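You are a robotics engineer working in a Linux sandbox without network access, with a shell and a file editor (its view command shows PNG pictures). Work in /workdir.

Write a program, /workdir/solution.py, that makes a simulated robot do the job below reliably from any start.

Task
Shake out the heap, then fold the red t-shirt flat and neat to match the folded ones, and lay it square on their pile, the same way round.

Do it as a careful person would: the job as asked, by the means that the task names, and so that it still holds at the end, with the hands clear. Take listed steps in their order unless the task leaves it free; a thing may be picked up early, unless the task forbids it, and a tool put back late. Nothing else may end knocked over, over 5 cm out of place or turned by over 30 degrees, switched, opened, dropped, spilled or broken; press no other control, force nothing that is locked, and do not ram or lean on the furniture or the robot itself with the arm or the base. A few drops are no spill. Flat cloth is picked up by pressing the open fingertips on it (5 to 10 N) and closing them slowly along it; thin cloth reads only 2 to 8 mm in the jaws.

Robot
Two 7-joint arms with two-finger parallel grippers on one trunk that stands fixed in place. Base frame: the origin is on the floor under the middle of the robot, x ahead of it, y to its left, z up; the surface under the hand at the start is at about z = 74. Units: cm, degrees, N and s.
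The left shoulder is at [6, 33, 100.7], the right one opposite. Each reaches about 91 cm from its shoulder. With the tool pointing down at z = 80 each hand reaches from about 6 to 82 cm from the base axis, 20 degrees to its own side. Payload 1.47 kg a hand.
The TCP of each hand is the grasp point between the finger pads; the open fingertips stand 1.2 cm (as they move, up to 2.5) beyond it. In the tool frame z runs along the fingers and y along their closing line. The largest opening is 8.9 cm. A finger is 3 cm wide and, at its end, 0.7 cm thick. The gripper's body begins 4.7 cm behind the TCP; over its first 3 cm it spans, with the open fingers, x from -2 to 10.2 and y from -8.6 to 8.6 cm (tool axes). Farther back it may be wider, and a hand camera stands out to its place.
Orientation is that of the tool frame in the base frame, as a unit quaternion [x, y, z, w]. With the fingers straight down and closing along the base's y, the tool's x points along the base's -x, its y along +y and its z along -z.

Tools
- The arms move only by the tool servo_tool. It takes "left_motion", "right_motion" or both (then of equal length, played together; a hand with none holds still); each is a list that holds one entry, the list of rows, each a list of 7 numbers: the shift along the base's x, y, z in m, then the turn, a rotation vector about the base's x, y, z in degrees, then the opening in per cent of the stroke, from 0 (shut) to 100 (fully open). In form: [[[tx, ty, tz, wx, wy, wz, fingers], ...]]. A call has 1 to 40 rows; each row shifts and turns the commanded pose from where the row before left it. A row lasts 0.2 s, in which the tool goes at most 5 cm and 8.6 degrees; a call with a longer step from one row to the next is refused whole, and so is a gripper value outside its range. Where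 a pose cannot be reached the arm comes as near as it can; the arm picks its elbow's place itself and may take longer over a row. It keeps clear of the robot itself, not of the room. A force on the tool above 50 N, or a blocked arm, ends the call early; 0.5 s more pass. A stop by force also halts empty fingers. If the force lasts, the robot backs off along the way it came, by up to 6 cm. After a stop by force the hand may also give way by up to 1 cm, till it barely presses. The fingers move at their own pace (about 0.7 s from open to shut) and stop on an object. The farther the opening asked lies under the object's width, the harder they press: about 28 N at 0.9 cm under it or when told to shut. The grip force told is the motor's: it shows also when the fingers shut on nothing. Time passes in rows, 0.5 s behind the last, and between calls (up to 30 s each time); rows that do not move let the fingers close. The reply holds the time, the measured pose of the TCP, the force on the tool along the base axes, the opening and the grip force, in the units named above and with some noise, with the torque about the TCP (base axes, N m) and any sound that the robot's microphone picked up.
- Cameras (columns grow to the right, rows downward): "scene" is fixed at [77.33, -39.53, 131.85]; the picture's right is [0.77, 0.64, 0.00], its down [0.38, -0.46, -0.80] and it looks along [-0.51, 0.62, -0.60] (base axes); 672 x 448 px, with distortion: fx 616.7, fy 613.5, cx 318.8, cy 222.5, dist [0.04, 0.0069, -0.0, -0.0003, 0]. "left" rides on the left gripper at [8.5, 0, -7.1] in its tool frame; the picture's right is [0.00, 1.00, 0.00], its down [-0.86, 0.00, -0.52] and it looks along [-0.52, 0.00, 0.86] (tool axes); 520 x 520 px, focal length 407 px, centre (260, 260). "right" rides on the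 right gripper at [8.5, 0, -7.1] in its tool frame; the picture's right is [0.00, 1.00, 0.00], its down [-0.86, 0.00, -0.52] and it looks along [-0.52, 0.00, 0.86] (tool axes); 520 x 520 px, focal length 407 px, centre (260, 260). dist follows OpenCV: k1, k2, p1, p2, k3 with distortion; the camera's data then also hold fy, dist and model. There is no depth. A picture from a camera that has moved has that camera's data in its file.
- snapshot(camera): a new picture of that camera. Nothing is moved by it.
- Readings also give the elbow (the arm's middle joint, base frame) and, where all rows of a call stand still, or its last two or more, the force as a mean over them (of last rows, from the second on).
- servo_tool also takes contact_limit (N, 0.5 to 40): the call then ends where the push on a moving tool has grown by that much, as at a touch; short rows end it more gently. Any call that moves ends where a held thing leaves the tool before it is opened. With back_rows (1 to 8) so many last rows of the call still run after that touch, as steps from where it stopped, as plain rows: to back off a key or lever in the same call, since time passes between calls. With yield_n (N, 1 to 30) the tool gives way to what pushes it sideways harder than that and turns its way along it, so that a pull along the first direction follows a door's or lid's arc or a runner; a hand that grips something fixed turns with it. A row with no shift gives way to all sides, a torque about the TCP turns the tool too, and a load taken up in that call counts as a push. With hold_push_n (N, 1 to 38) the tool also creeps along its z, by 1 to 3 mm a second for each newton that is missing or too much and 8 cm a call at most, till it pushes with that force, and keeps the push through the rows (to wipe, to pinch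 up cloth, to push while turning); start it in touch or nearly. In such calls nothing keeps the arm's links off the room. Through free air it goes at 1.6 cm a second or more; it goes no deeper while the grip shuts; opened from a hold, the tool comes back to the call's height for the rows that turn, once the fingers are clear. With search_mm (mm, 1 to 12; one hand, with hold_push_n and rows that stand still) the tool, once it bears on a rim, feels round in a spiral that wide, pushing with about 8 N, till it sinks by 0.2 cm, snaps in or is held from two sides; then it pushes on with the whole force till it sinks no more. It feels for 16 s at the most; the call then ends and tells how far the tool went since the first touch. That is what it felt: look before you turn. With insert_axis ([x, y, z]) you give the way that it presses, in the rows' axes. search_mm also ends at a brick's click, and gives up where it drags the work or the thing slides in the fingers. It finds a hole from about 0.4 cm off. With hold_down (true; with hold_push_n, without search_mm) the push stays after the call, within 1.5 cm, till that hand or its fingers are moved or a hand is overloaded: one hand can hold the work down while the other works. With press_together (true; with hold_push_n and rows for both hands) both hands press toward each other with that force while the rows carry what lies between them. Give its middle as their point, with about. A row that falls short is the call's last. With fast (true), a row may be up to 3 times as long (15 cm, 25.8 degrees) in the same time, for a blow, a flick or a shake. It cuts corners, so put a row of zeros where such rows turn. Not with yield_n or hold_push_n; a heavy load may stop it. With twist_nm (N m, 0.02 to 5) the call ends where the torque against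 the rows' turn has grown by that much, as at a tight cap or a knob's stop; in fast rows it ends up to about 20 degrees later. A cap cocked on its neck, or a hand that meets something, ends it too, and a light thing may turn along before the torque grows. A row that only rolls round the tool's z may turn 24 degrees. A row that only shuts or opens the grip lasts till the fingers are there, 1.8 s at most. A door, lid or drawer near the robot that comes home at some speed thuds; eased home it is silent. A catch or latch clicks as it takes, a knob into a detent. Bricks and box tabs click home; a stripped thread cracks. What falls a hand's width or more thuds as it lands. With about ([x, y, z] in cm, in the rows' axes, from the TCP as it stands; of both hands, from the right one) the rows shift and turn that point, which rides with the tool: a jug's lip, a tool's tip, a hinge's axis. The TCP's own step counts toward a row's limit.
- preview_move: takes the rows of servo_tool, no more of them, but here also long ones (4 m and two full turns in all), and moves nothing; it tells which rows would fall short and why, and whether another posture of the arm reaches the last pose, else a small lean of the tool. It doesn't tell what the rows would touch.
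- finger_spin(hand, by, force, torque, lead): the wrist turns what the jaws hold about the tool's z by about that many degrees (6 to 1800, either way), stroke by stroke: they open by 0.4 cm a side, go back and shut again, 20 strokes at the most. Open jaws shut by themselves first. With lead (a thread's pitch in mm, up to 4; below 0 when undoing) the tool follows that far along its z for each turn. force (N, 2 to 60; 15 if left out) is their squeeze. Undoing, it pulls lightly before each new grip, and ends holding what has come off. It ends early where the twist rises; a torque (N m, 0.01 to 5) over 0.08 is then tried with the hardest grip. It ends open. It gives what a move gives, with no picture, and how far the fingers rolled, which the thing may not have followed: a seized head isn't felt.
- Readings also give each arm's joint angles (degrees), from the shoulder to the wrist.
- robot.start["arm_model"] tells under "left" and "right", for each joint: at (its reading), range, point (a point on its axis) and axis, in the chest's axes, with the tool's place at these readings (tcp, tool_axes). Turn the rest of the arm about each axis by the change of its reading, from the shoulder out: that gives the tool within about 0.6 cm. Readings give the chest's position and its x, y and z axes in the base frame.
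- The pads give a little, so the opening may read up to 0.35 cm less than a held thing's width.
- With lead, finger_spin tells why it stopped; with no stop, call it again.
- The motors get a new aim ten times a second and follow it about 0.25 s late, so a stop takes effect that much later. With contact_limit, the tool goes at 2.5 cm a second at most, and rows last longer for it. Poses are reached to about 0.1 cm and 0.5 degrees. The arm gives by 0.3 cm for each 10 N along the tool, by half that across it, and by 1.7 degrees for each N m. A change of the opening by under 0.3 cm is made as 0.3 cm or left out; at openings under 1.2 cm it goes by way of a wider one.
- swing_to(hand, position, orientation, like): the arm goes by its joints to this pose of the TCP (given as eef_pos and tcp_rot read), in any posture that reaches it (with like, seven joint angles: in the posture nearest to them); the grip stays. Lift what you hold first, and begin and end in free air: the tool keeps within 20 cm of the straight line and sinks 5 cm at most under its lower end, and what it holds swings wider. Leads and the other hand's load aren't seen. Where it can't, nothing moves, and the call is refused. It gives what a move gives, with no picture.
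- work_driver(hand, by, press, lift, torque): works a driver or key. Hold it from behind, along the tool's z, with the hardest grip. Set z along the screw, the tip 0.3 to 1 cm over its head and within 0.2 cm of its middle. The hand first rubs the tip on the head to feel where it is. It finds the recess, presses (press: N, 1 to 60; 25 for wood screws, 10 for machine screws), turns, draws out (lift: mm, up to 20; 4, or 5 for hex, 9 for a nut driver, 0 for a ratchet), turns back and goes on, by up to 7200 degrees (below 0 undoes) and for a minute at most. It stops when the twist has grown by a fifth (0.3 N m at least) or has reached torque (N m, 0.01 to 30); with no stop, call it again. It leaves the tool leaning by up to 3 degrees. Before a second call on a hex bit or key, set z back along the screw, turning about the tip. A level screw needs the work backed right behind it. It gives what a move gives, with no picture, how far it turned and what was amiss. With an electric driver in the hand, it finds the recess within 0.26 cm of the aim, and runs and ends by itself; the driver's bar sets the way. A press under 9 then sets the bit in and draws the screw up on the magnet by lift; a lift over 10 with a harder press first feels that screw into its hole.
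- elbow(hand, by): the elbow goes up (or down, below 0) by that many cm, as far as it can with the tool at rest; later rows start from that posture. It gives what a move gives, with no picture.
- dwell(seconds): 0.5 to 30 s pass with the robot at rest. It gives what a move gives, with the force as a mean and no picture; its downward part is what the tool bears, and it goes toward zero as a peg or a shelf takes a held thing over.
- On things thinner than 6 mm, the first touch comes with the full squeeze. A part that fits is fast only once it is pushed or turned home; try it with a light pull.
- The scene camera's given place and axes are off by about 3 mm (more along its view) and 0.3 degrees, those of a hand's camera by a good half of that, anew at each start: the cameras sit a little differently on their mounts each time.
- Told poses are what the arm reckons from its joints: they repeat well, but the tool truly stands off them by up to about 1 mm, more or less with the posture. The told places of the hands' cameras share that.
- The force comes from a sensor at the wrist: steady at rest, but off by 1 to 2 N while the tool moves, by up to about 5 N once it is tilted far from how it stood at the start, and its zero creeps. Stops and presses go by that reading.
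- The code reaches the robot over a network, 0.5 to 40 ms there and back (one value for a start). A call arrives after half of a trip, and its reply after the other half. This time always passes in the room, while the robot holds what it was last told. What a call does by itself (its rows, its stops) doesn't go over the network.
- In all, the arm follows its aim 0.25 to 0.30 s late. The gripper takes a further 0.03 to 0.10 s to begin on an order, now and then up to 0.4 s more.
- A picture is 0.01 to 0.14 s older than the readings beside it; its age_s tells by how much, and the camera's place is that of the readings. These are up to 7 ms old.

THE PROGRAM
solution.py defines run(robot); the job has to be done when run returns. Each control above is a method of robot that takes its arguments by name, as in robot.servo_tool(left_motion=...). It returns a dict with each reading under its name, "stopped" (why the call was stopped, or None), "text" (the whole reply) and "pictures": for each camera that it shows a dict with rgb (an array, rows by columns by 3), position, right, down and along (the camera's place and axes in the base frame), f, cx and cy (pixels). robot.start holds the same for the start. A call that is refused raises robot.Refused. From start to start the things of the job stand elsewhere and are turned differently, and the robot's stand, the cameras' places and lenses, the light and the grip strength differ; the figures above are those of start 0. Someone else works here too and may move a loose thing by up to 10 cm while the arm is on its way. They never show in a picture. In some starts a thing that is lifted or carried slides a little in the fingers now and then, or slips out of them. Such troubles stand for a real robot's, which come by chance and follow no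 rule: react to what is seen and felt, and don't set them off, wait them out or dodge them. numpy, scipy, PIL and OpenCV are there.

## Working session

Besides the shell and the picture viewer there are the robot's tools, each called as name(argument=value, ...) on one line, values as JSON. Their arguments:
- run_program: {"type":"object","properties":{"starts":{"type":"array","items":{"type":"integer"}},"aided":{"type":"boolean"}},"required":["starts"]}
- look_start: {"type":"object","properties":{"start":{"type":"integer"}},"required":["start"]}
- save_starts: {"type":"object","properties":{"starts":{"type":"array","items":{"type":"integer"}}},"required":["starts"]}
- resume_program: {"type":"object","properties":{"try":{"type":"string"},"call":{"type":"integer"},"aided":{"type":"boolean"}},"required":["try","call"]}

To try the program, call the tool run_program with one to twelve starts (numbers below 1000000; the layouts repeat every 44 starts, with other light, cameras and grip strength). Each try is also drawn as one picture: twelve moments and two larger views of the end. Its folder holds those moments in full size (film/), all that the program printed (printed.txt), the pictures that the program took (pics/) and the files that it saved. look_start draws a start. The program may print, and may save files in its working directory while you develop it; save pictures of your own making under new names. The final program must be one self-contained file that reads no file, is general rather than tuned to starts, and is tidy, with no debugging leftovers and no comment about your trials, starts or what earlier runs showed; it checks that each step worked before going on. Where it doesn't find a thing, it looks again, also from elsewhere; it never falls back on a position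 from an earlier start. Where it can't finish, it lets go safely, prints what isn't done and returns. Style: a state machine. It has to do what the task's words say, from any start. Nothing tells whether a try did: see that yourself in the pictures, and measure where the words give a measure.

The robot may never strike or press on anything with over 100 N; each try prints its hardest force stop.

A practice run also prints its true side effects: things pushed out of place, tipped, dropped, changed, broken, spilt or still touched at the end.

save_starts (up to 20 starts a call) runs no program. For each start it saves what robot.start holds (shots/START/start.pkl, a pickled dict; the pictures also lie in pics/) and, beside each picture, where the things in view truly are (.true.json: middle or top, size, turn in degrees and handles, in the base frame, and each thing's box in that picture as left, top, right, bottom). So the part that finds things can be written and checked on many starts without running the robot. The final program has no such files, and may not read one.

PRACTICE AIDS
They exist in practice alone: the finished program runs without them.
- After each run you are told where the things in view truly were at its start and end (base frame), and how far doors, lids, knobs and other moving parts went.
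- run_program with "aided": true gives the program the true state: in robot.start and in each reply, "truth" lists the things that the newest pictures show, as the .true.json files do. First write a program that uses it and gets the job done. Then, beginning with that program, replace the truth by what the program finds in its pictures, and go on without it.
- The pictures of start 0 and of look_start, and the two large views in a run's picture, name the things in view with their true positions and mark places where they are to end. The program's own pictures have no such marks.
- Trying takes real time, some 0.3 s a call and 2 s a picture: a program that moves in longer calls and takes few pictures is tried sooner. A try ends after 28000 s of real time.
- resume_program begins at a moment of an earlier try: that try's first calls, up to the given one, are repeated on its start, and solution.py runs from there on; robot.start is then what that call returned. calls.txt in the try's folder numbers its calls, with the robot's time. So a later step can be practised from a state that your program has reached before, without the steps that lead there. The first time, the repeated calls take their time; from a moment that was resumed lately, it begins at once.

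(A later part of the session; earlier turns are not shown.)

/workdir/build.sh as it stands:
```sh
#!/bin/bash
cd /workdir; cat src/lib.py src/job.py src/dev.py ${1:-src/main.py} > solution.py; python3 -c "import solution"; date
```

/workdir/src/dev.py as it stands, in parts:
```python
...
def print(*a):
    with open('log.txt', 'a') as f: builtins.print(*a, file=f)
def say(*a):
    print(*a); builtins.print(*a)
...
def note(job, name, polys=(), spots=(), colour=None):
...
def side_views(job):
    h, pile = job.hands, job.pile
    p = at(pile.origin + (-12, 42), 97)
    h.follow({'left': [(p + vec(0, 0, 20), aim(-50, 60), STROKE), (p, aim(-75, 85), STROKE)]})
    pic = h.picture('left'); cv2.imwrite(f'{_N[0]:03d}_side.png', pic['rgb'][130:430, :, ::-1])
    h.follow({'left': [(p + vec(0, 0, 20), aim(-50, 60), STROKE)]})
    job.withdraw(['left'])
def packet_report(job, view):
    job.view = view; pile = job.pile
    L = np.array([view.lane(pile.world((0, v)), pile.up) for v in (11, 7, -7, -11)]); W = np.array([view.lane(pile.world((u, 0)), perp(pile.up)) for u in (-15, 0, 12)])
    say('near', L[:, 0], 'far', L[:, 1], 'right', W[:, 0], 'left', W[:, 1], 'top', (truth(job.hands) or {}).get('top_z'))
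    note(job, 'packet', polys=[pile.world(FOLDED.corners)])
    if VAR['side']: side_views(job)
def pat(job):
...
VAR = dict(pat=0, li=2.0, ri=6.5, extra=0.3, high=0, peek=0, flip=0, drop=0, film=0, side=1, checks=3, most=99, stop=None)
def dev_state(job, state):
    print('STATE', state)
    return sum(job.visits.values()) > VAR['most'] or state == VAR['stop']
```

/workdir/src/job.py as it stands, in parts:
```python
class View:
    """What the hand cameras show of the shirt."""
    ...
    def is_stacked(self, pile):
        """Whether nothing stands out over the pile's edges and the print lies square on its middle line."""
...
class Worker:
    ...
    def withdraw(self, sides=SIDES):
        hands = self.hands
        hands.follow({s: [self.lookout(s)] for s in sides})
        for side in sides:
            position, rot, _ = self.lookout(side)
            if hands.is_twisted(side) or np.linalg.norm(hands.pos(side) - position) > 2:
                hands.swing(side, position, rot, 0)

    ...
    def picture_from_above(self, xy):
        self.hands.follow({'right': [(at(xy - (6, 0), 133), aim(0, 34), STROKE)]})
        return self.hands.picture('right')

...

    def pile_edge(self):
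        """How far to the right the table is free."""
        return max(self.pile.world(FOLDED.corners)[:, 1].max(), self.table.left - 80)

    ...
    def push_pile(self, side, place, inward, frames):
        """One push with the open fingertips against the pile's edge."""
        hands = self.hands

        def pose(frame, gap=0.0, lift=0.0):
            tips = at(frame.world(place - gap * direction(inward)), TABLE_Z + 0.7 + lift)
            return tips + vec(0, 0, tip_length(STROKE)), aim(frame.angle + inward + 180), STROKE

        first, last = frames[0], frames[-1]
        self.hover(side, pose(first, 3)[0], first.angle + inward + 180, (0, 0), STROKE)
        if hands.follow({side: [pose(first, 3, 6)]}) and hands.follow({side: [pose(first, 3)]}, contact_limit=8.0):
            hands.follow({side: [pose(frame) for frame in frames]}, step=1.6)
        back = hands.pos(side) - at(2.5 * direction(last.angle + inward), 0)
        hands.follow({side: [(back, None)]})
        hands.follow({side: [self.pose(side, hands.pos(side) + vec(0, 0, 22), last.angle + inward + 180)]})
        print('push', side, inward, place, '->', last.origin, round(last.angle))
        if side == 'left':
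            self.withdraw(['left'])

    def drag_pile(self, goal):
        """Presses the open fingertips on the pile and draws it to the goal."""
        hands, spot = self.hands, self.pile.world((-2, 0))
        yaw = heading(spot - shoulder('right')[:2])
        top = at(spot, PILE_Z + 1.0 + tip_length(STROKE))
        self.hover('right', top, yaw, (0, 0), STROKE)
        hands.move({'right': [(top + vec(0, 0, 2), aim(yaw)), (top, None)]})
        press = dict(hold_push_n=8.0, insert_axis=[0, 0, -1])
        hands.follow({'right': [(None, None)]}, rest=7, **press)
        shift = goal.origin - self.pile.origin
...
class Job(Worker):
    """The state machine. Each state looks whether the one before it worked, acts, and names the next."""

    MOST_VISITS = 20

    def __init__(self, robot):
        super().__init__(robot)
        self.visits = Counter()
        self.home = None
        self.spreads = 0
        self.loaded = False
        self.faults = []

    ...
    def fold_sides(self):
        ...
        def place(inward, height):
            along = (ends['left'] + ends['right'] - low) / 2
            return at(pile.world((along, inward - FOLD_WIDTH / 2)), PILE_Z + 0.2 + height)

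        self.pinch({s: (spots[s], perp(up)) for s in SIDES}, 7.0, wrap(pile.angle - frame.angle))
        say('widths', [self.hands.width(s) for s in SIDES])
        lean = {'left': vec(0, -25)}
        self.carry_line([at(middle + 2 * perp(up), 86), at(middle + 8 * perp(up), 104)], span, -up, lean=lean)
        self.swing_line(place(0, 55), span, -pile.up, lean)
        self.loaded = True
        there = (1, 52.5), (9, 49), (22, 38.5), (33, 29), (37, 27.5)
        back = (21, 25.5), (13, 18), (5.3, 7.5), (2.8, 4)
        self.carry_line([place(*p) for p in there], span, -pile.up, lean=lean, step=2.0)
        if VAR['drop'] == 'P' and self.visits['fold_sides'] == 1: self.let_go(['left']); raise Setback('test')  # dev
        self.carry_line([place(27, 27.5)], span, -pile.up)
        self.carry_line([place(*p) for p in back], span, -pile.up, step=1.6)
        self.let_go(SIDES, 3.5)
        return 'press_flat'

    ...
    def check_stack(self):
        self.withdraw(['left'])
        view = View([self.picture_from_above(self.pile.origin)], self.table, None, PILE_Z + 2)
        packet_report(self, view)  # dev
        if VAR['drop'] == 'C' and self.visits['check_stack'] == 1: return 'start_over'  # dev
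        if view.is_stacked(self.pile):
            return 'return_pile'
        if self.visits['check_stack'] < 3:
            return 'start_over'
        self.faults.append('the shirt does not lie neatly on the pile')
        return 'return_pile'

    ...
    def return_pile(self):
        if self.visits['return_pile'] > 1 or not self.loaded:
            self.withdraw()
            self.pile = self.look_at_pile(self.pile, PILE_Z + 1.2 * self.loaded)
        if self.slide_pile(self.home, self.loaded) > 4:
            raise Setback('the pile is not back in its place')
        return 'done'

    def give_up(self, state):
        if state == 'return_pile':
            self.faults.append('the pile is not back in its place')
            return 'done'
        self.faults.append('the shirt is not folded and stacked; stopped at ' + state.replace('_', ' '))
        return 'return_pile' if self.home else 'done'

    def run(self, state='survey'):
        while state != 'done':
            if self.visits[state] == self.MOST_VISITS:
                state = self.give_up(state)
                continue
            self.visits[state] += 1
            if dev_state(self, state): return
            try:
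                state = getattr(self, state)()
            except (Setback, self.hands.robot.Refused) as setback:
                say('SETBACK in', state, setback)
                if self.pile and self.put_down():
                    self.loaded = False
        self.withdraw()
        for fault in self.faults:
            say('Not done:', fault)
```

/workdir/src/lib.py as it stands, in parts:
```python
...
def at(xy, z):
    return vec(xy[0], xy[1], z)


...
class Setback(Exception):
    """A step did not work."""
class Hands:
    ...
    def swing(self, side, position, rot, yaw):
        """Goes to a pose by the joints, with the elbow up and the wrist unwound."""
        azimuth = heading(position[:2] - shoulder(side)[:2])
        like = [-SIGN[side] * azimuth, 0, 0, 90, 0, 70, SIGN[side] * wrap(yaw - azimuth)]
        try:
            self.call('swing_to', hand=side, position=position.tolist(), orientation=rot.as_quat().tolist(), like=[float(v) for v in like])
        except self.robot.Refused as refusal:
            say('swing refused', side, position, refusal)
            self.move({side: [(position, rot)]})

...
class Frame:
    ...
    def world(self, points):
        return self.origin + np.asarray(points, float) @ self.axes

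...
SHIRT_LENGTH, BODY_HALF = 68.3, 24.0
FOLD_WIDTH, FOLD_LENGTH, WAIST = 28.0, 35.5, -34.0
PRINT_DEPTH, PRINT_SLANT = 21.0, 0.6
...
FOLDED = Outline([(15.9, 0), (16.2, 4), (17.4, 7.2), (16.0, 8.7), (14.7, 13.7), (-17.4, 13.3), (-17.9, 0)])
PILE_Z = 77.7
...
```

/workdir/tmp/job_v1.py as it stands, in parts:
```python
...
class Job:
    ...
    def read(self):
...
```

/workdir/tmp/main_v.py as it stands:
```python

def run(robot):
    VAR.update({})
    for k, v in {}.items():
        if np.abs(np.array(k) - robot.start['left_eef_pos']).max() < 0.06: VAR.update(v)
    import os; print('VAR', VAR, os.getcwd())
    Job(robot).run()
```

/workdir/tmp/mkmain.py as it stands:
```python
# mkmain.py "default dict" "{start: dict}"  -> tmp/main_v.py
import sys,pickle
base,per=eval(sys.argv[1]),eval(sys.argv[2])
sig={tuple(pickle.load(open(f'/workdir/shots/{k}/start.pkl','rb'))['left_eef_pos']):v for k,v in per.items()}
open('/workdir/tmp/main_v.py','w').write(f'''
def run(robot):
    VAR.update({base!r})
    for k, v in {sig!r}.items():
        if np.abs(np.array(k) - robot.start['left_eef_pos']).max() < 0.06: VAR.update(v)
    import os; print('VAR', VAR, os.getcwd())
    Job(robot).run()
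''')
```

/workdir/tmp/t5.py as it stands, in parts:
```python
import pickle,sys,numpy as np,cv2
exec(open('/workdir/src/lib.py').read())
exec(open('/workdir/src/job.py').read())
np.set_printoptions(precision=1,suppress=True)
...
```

View /workdir/runs/051_start49/film.png

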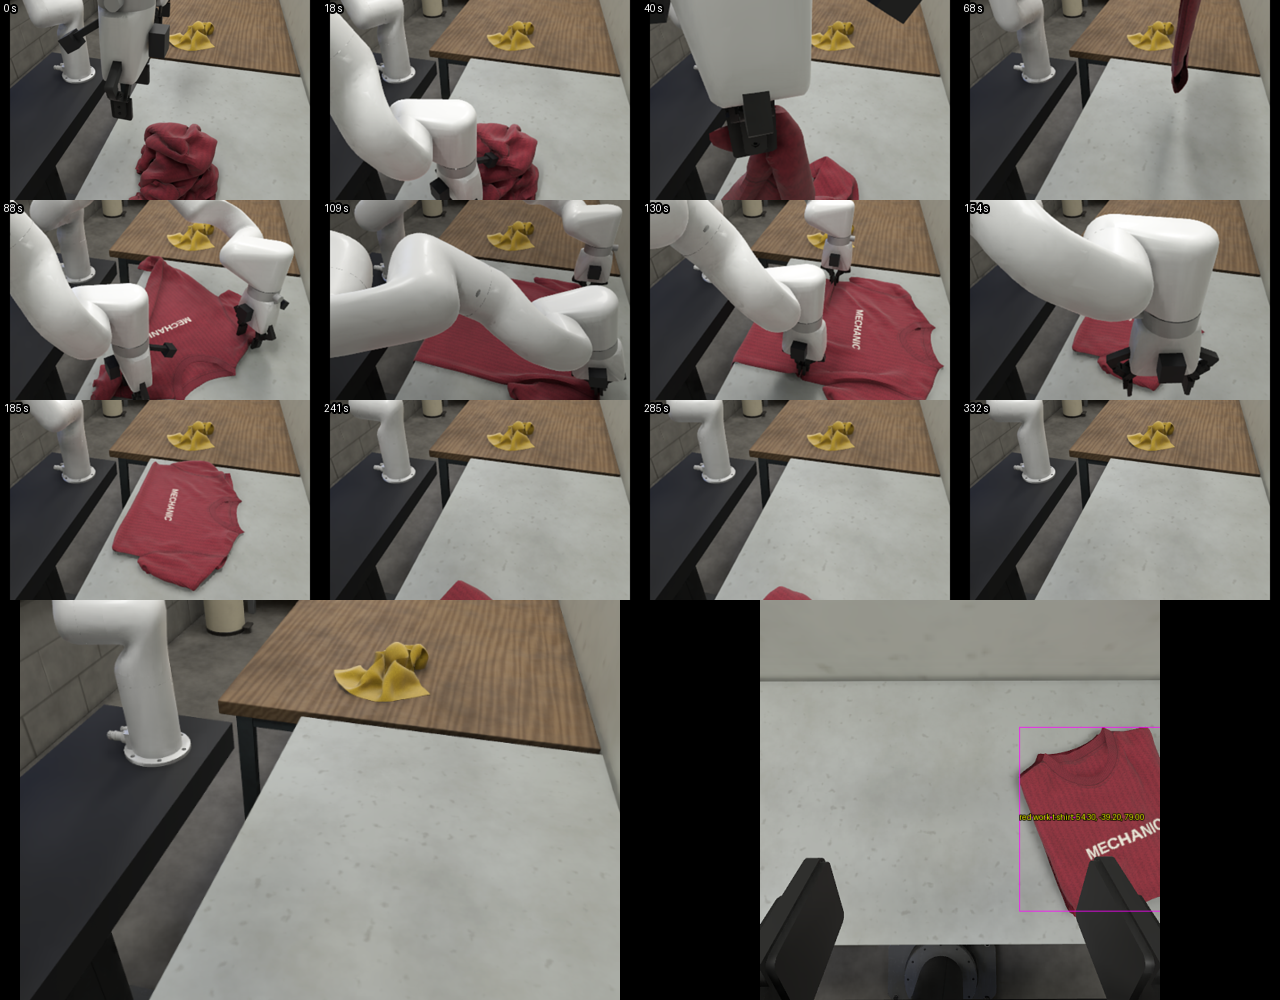

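```bash
cd /workdir && FLOW=1 python3 tmp/sheet.py 051 packet 330 1300 && cp tmp/m.png tmp/m1.png && FLOW=1 python3 tmp/sheet.py 051 side 240 1300
```

```text
(no output)
```

View /workdir/tmp/m1.png

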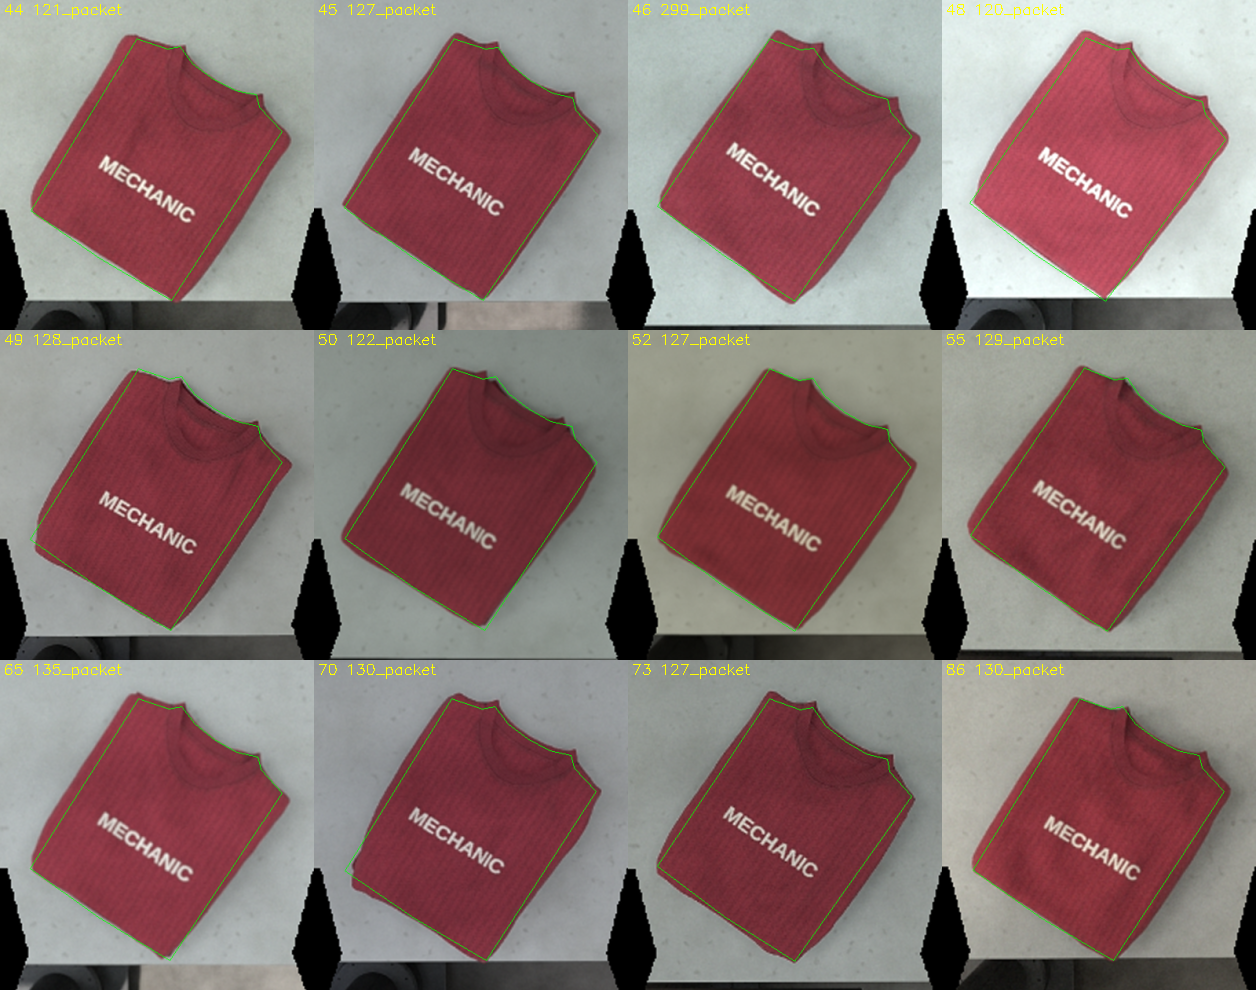

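View /workdir/tmp/m.png

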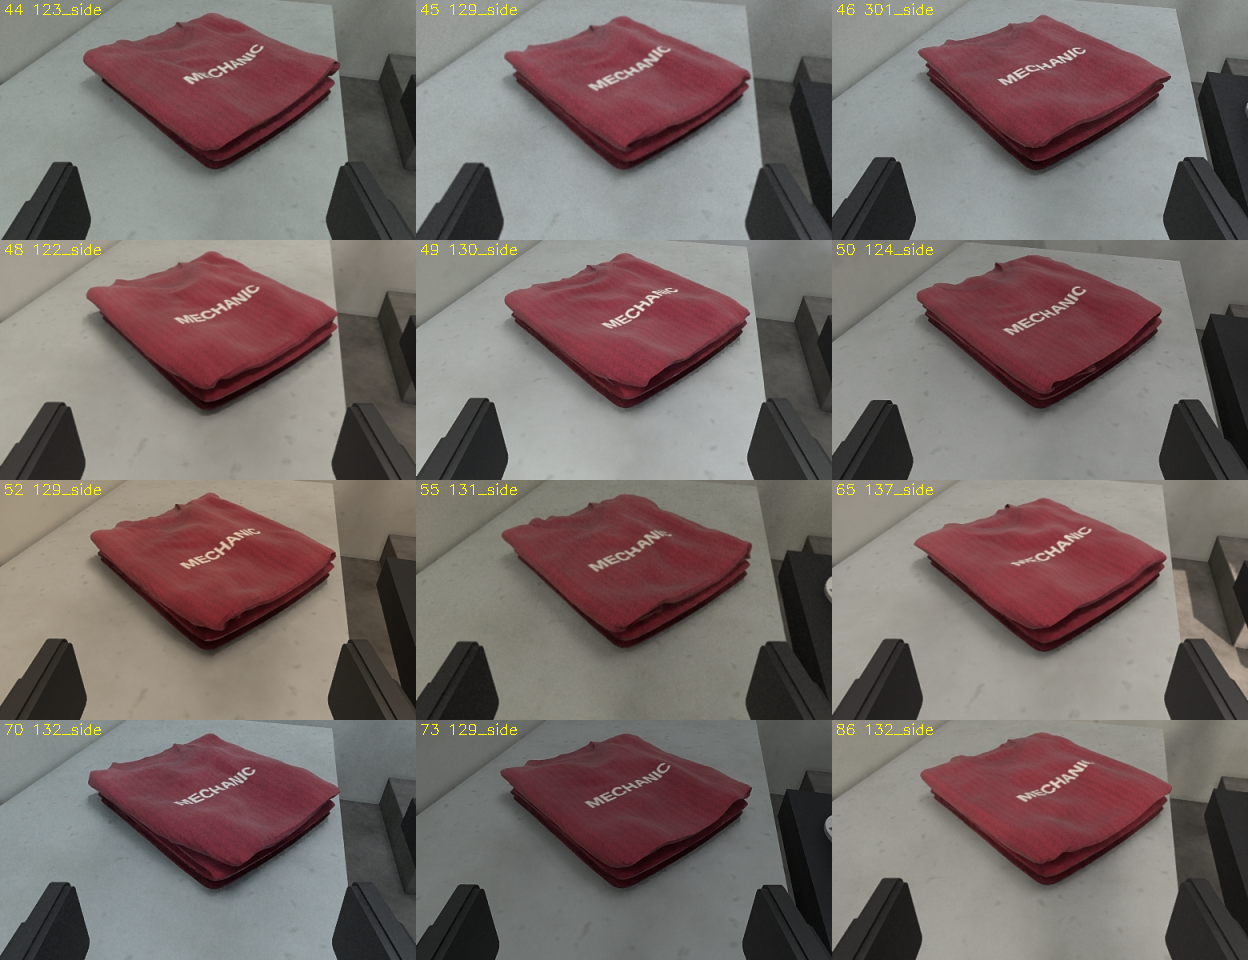

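```bash
cd /workdir && python3 - <<'E'
import pickle,glob,json,numpy as np
np.set_printoptions(precision=1,suppress=True,linewidth=200)
d='runs/051_start44'
f=sorted(glob.glob(d+'/s*_right.pkl'))
for g in (f[0],d+'/s121_right.pkl'):
    for t in pickle.load(open(g,'rb'))['truth']: print(json.dumps(t))
for d in sorted(glob.glob('runs/051_*')):
    n=int(sorted(glob.glob(d+'/*_packet.png'))[-1].split('/')[-1][:3])
    tr=pickle.load(open(f'{d}/s{n:03d}_right.pkl','rb'))['truth']
    W=[x for x in tr if 'work' in x['name']][0]
    print(d[-7:],{k:W[k] for k in W if k in('size','turn','length','width','turn_deg','yaw')},[x['name'] for x in tr])
E
```

```text
{"name": "red work t-shirt", "centre": [50.7, -3.7, 78.4], "corners": [[41.7, 3.4, 74.3], [44.1, -18.2, 74.7], [61.5, -10.9, 75.0], [57.0, 3.8, 80.1]], "top_z": 88.4, "own_corners": [[41.3, -4.5, 74.3], [51.7, -1.9, 74.2], [42.6, -16.2, 75.2], [43.8, 2.2, 74.1]], "lies_open": 0.12, "neck": [61.6, -6.9, 74.4]}
{"name": "red work t-shirt", "centre": [52.1, -32.0, 78.9], "corners": [[31.2, -35.1, 80.2], [56.8, -53.5, 79.0], [74.0, -28.4, 78.8], [46.1, -11.9, 79.0]], "top_z": 81.2, "own_corners": [[69.2, -35.2, 78.1], [60.1, -44.7, 78.0], [57.6, -32.9, 78.4], [55.7, -36.9, 78.0]], "lies_open": 0.31, "neck": [66.9, -41.6, 78.2]}
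start44 {} ['red work t-shirt']
start45 {} ['red work t-shirt']
start46 {} ['red work t-shirt']
start48 {} ['red work t-shirt']
start49 {} ['red work t-shirt']
start50 {} ['red work t-shirt']
start52 {} ['red work t-shirt']
start55 {} ['red work t-shirt']
start65 {} ['red work t-shirt']
start70 {} ['red work t-shirt']
start73 {} ['red work t-shirt']
start86 {} ['red work t-shirt']
```

```bash
cd /workdir && python3 - <<'E'
import json,glob
n=0
for f in sorted(glob.glob('shots/*/**/*.true.json',recursive=True)):
    j=json.load(open(f))
    things=j if isinstance(j,list) else j.get('things',j)
    for t in things:
        if 'folded' in t.get('name',''):
            print(f,json.dumps(t)); n+=1
    if n>5: break
E
ls runs/051_start44/; python3 tmp/sheet.py 051 pile 330 1300 44 48
```

```text
shots/0/pics/000_left.true.json {"name": "folded red t-shirt", "centre": [56.4, -51.2, 76.9], "size": [28.6, 37.2, 2.0], "yaw": -106.0, "tilt": 0, "foot_top_z": [76.0, 77.9]}
shots/0/pics/000_left.true.json {"name": "folded red t-shirt", "centre": [57.9, -50.5, 74.9], "size": [28.6, 37.2, 2.0], "yaw": -109.0, "tilt": 0, "foot_top_z": [73.6, 76.2]}
shots/0/pics/000_right.true.json {"name": "folded red t-shirt", "centre": [56.4, -51.2, 76.9], "size": [28.6, 37.2, 2.0], "yaw": -106.0, "tilt": 0, "foot_top_z": [76.0, 77.9], "box": [0, 96, 53, 401]}
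shots/0/pics/000_right.true.json {"name": "folded red t-shirt", "centre": [57.9, -50.5, 74.9], "size": [28.6, 37.2, 2.0], "yaw": -109.0, "tilt": 0, "foot_top_z": [73.6, 76.2], "box": [39, 113, 79, 349]}
shots/0/pics/000_scene.true.json {"name": "folded red t-shirt", "centre": [56.4, -51.2, 76.9], "size": [28.6, 37.2, 2.0], "yaw": -106.0, "tilt": 0, "foot_top_z": [76.0, 77.9]}
shots/0/pics/000_scene.true.json {"name": "folded red t-shirt", "centre": [57.9, -50.5, 74.9], "size": [28.6, 37.2, 2.0], "yaw": -109.0, "tilt": 0, "foot_top_z": [73.6, 76.2]}
004_pile.png
008_heap.png
019_tail.png
035_diag.png
051_flat.png
067_halved.png
069_pile.png
077_pile.png
084_pile.png
087_half.png
121_packet.png
123_side.png
133_pile.png
141_pile.png
149_pile.png
calls.txt
film
film.png
log.txt
pics
printed.txt
s003_left.pkl
s004_right.pkl
s007_left.pkl
s008_right.pkl
s019_left.pkl
s034_left.pkl
s035_right.pkl
s050_left.pkl
s051_right.pkl
s066_left.pkl
s067_right.pkl
s069_right.pkl
s077_right.pkl
s084_right.pkl
s086_left.pkl
s087_right.pkl
s121_right.pkl
s123_left.pkl
s133_right.pkl
s141_right.pkl
s149_right.pkl
solution.py
```

View /workdir/tmp/m.png

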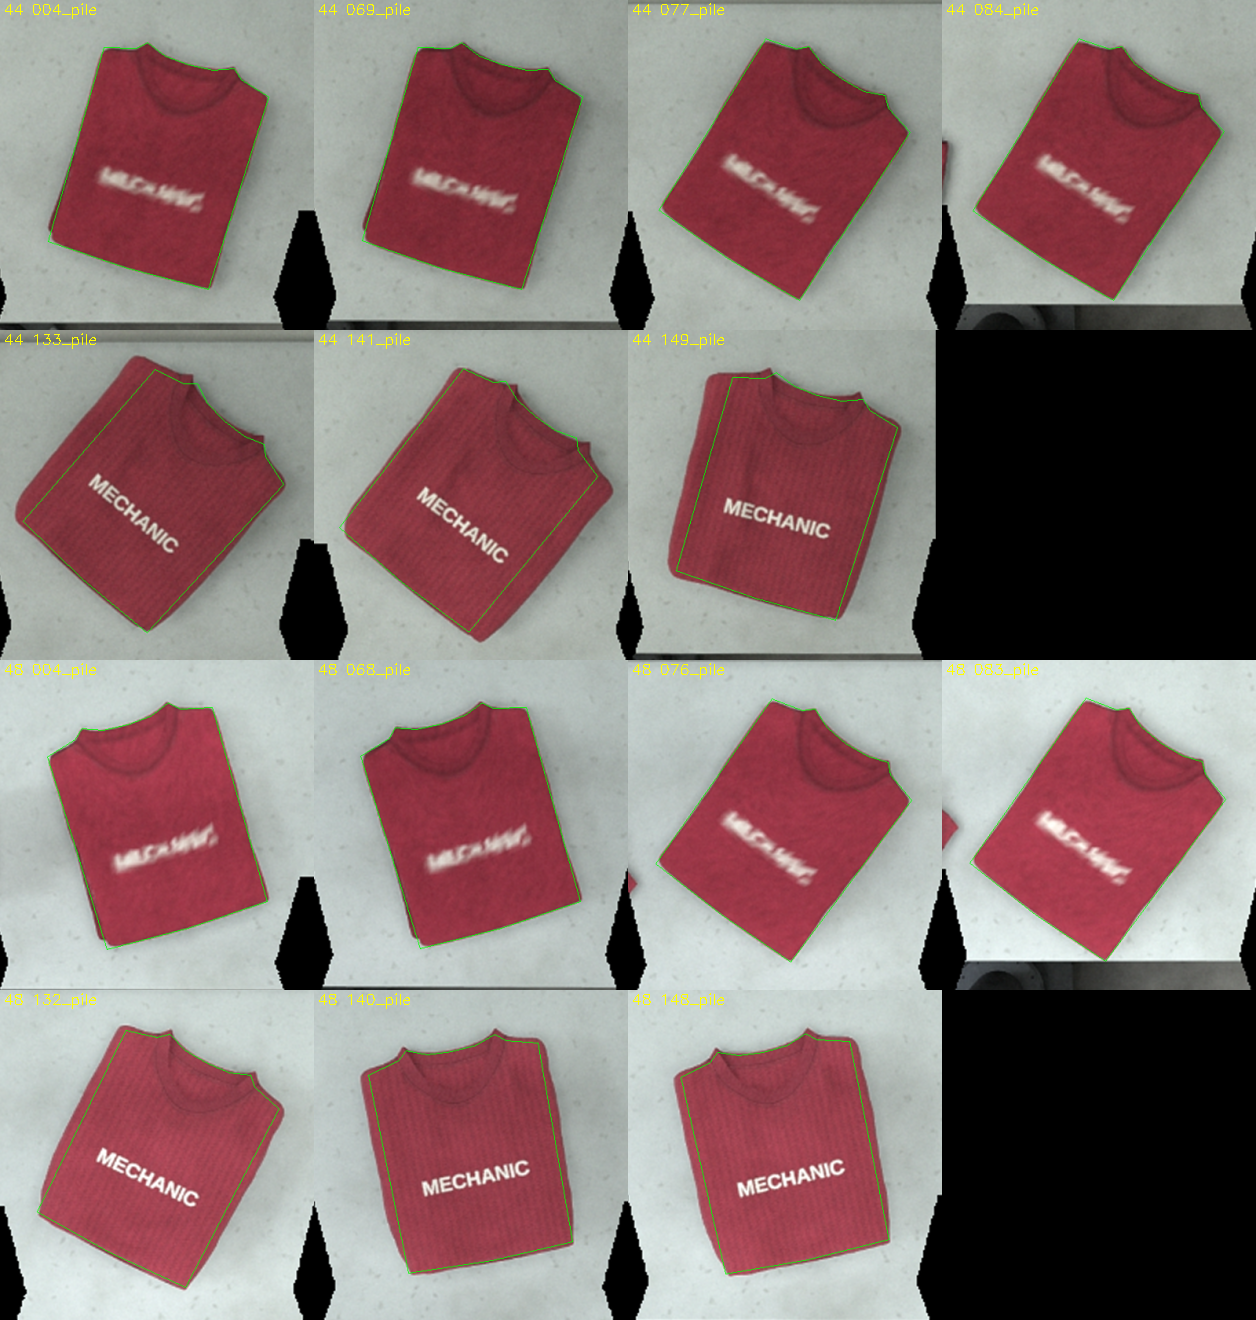

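```bash
cd /workdir && python3 - <<'E'
import re
s=open('src/job.py').read()
def rep(a,b):
    global s
    assert s.count(a)==1,(s.count(a),a)
    s=s.replace(a,b)
rep("there = (1, 52.5), (9, 49), (22, 38.5), (33, 29), (37, 27.5)","there = (-0.6, 51.9), (7.4, 48.4), (20.4, 37.9), (31.6, 27.9), (35.8, 26.3)")
rep("back = (21, 25.5), (13, 18), (5.3, 7.5), (2.8, 4)","back = (20, 24.4), (12.5, 17.2), (5.2, 7.3), (2.8, 4)")
rep("place(27, 27.5)","place(25.8, 26.3)")
rep("""        self.withdraw(['left'])
        view = View([self.picture_from_above(self.pile.origin)], self.table, None, PILE_Z + 2)
        packet_report(self, view)  # dev
        if VAR['drop'] == 'C' and self.visits['check_stack'] == 1: return 'start_over'  # dev
        if view.is_stacked(self.pile):
            return 'return_pile'
        if self.visits['check_stack'] < 3:
            return 'start_over'
        self.faults.append('the shirt does not lie neatly on the pile')
        return 'return_pile'
""","""        if VAR['drop'] == 'C' and self.visits['check_stack'] == 1: return 'start_over'  # dev
        return 'return_pile' if self.stack_is_neat() or self.visits['check_stack'] >= self.MOST_STACKINGS else 'start_over'
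""")
rep("""    def pile_edge(self):""","""    def stack_is_neat(self):
        self.withdraw(['left'])
        view = View([self.picture_from_above(self.pile.origin)], self.table, None, PILE_Z + 2)
        packet_report(self, view)  # dev
        return view.is_stacked(self.pile)

    def pile_edge(self):""")
rep("    MOST_VISITS = 20\n","    MOST_VISITS, MOST_STACKINGS = 20, 3\n")
rep("""            raise Setback('the pile is not back in its place')
        return 'done'
""","""            raise Setback('the pile is not back in its place')
        return 'last_look' if self.loaded else 'done'

    def last_look(self):
        if not self.stack_is_neat():
            self.faults.append('the shirt does not lie neatly on the pile')
        return 'done'
""")
rep("""        if state == 'return_pile':
            self.faults.append('the pile is not back in its place')
            return 'done'
""","""        if state in ('return_pile', 'last_look'):
            self.faults.append('the pile is not known to lie in its place with the shirt neatly on it')
            return 'done'
""")
rep("            if dev_state(self, state): return\n","            if dev_state(self, state): return  # dev\n")
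rep("                say('SETBACK in', state, setback)\n","                say('SETBACK in', state, setback)  # dev\n                print(f'Setback in {state}: {setback}')\n")
rep("            say('Not done:', fault)","            say('NOT DONE', fault)  # dev\n            print('Not done:', fault)")
out=[]
for l in s.split('\n'):
    t=l.strip()
    if not l.endswith('# dev') and re.match(r"(if frame: )?(print|say|note)\(",t) and not t.startswith(("print('Not done","print(f'Setback")):
        l+='  # dev'
    out.append(l)
open('src/job.py','w').write('\n'.join(out))
s=open('src/lib.py').read()
rep("FOLD_WIDTH, FOLD_LENGTH, WAIST = 28.0,","FOLD_WIDTH, FOLD_LENGTH, WAIST = 26.8,")
rep("""        except self.robot.Refused as refusal:
            say('swing refused', side, position, refusal)
""","""        except self.robot.Refused:
            say('swing refused', side, position)  # dev
""")
open('src/lib.py','w').write(s)
s=open('src/dev.py').read()
rep("""    note(job, 'packet', polys=[pile.world(FOLDED.corners)])
    if VAR['side']: side_views(job)""","""    note(job, 'pend' if job.visits['last_look'] else 'packet', polys=[pile.world(FOLDED.corners)])
    if VAR['side'] and job.visits['last_look']: side_views(job)""")
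rep("    p = at(pile.origin + (-12, 42), 97)","    p = at((min(pile.origin[0] - 12, 42), max(pile.origin[1] + 42, 2)), 97)")
open('src/dev.py','w').write(s)
E
grep -n "FOLD_WIDTH" src/*.py; sed -n '/def pinch(self/,/hands.move(paths)/p' src/job.py; cat tmp/f2.py; ls runs/051_start44/pics | head -8; cat runs/051_start44/pics/$(ls runs/051_start44/pics | grep json | head -1)
```

```text
src/job.py:632:        line = frame.world((0, -FOLD_WIDTH / 2))
src/job.py:641:            return at(pile.world((along, inward - FOLD_WIDTH / 2)), PILE_Z + 0.2 + height)
src/lib.py:336:FOLD_WIDTH, FOLD_LENGTH, WAIST = 26.8, 35.5, -34.0
    def pinch(self, spots, opening=5.0, later_turn=0.0, floor=TABLE_Z):
        """spots: for each hand the place and the closing direction. Presses the fingertips down and shuts them."""
        hands, paths = self.hands, {}
        crowded = len(spots) == 2 and spots['left'][0][1] - spots['right'][0][1] < 20
        for side, (yaw, tilt) in pinch_stances(spots, self.table.far, later_turn).items():
            self.yaw[side], rot = yaw, aim(yaw, tilt)
            low = at(spots[side][0], floor + 0.9 + 1.5 * np.sin(np.radians(tilt))) - tip_length(opening) * rot.apply([0, 0, 1])
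            self.hover(side, low + vec(0, 8 * SIGN[side] * crowded, 0), yaw, tilt * direction(yaw), opening)
            paths[side] = [(low + vec(0, 0, height), rot) for height in (6, 3, 1, 0)]
            print('  stance', side, spots[side][0], round(yaw), tilt)  # dev
        hands.move(paths)
import sys,glob,os; sys.path[:0]=['/workdir','/workdir/tmp']
import fake, solution as S, pickle, numpy as np, inspect
D='/workdir/runs/016_start0/'
by={'survey':(3,4),'shake_out':(7,8),'spread':(33,34),'fold_half':(50,51),'draw_pile':(67,68),'fold_sides':(86,87)}
piles=[70,77,84,116,123,130]+[70]*30
class F(fake.Fake):
    def snapshot(s,camera):
        if camera=='scene': return s.out(pictures={camera:s.start['pictures']['scene']})
        names=[f.function for f in inspect.stack()]
        if 'look_at_pile' in names: n=piles.pop(0)
        elif 'check_stack' in names: n=104 if camera=='right' else 106
        elif 'shake_out' in names and 'look' not in names: n=19
        else: n=next(v for k,v in by.items() if k in names)[camera=='right']
        return s.out(pictures={camera:pickle.load(open(f'{D}s{n:03d}_{camera}.pkl','rb'))['pic']})
r=F([],'/workdir/shots/0/start.pkl')
S.run(r)
000_left.json
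000_left.png
000_right.json
000_right.png
000_scene.json
000_scene.png
004_left.json
004_left.png
{"position": [32.23, 22.21, 112.81], "right": [-0.0016, 1.0, -0.0023], "down": [0.8549, 0.0025, 0.5189], "along": [0.5189, -0.0011, -0.8549], "f": 406.7, "cx": 260.0, "cy": 260.0, "age_s": 0.049}
```

```bash
cd /workdir && sed -i "s/elif 'check_stack' in names/elif 'stack_is_neat' in names/" tmp/f2.py && python3 tmp/mkmain.py "dict()" "{}" && ./build.sh tmp/main_v.py && (cd tmp/w && python3 ../f2.py | tail -8)
```

```text
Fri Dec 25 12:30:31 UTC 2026
H [69.  24.2] 0 skew -1.7 length 36.6 sides [-25.5  23.5]
widths [0.3, 0.3]
near [-17.  -19.9 -18.6 -18.1] far [15.6 17.1 16.9 16.4] right [-14.7 -14.7 -15.1] left [13.9 13.9 14.1] top None
over 0.0 chest [-0.6 -0.9] 1.4
slid 4 [-0.  0.] 0
near [-28.4 -27.3   0.    0. ] far [7.  6.5 0.  0. ] right [ 3.8 -0.8  0. ] left [33.4 29.5  0. ] top None
over 613.625 chest None None
NOT DONE the shirt does not lie neatly on the pile
```

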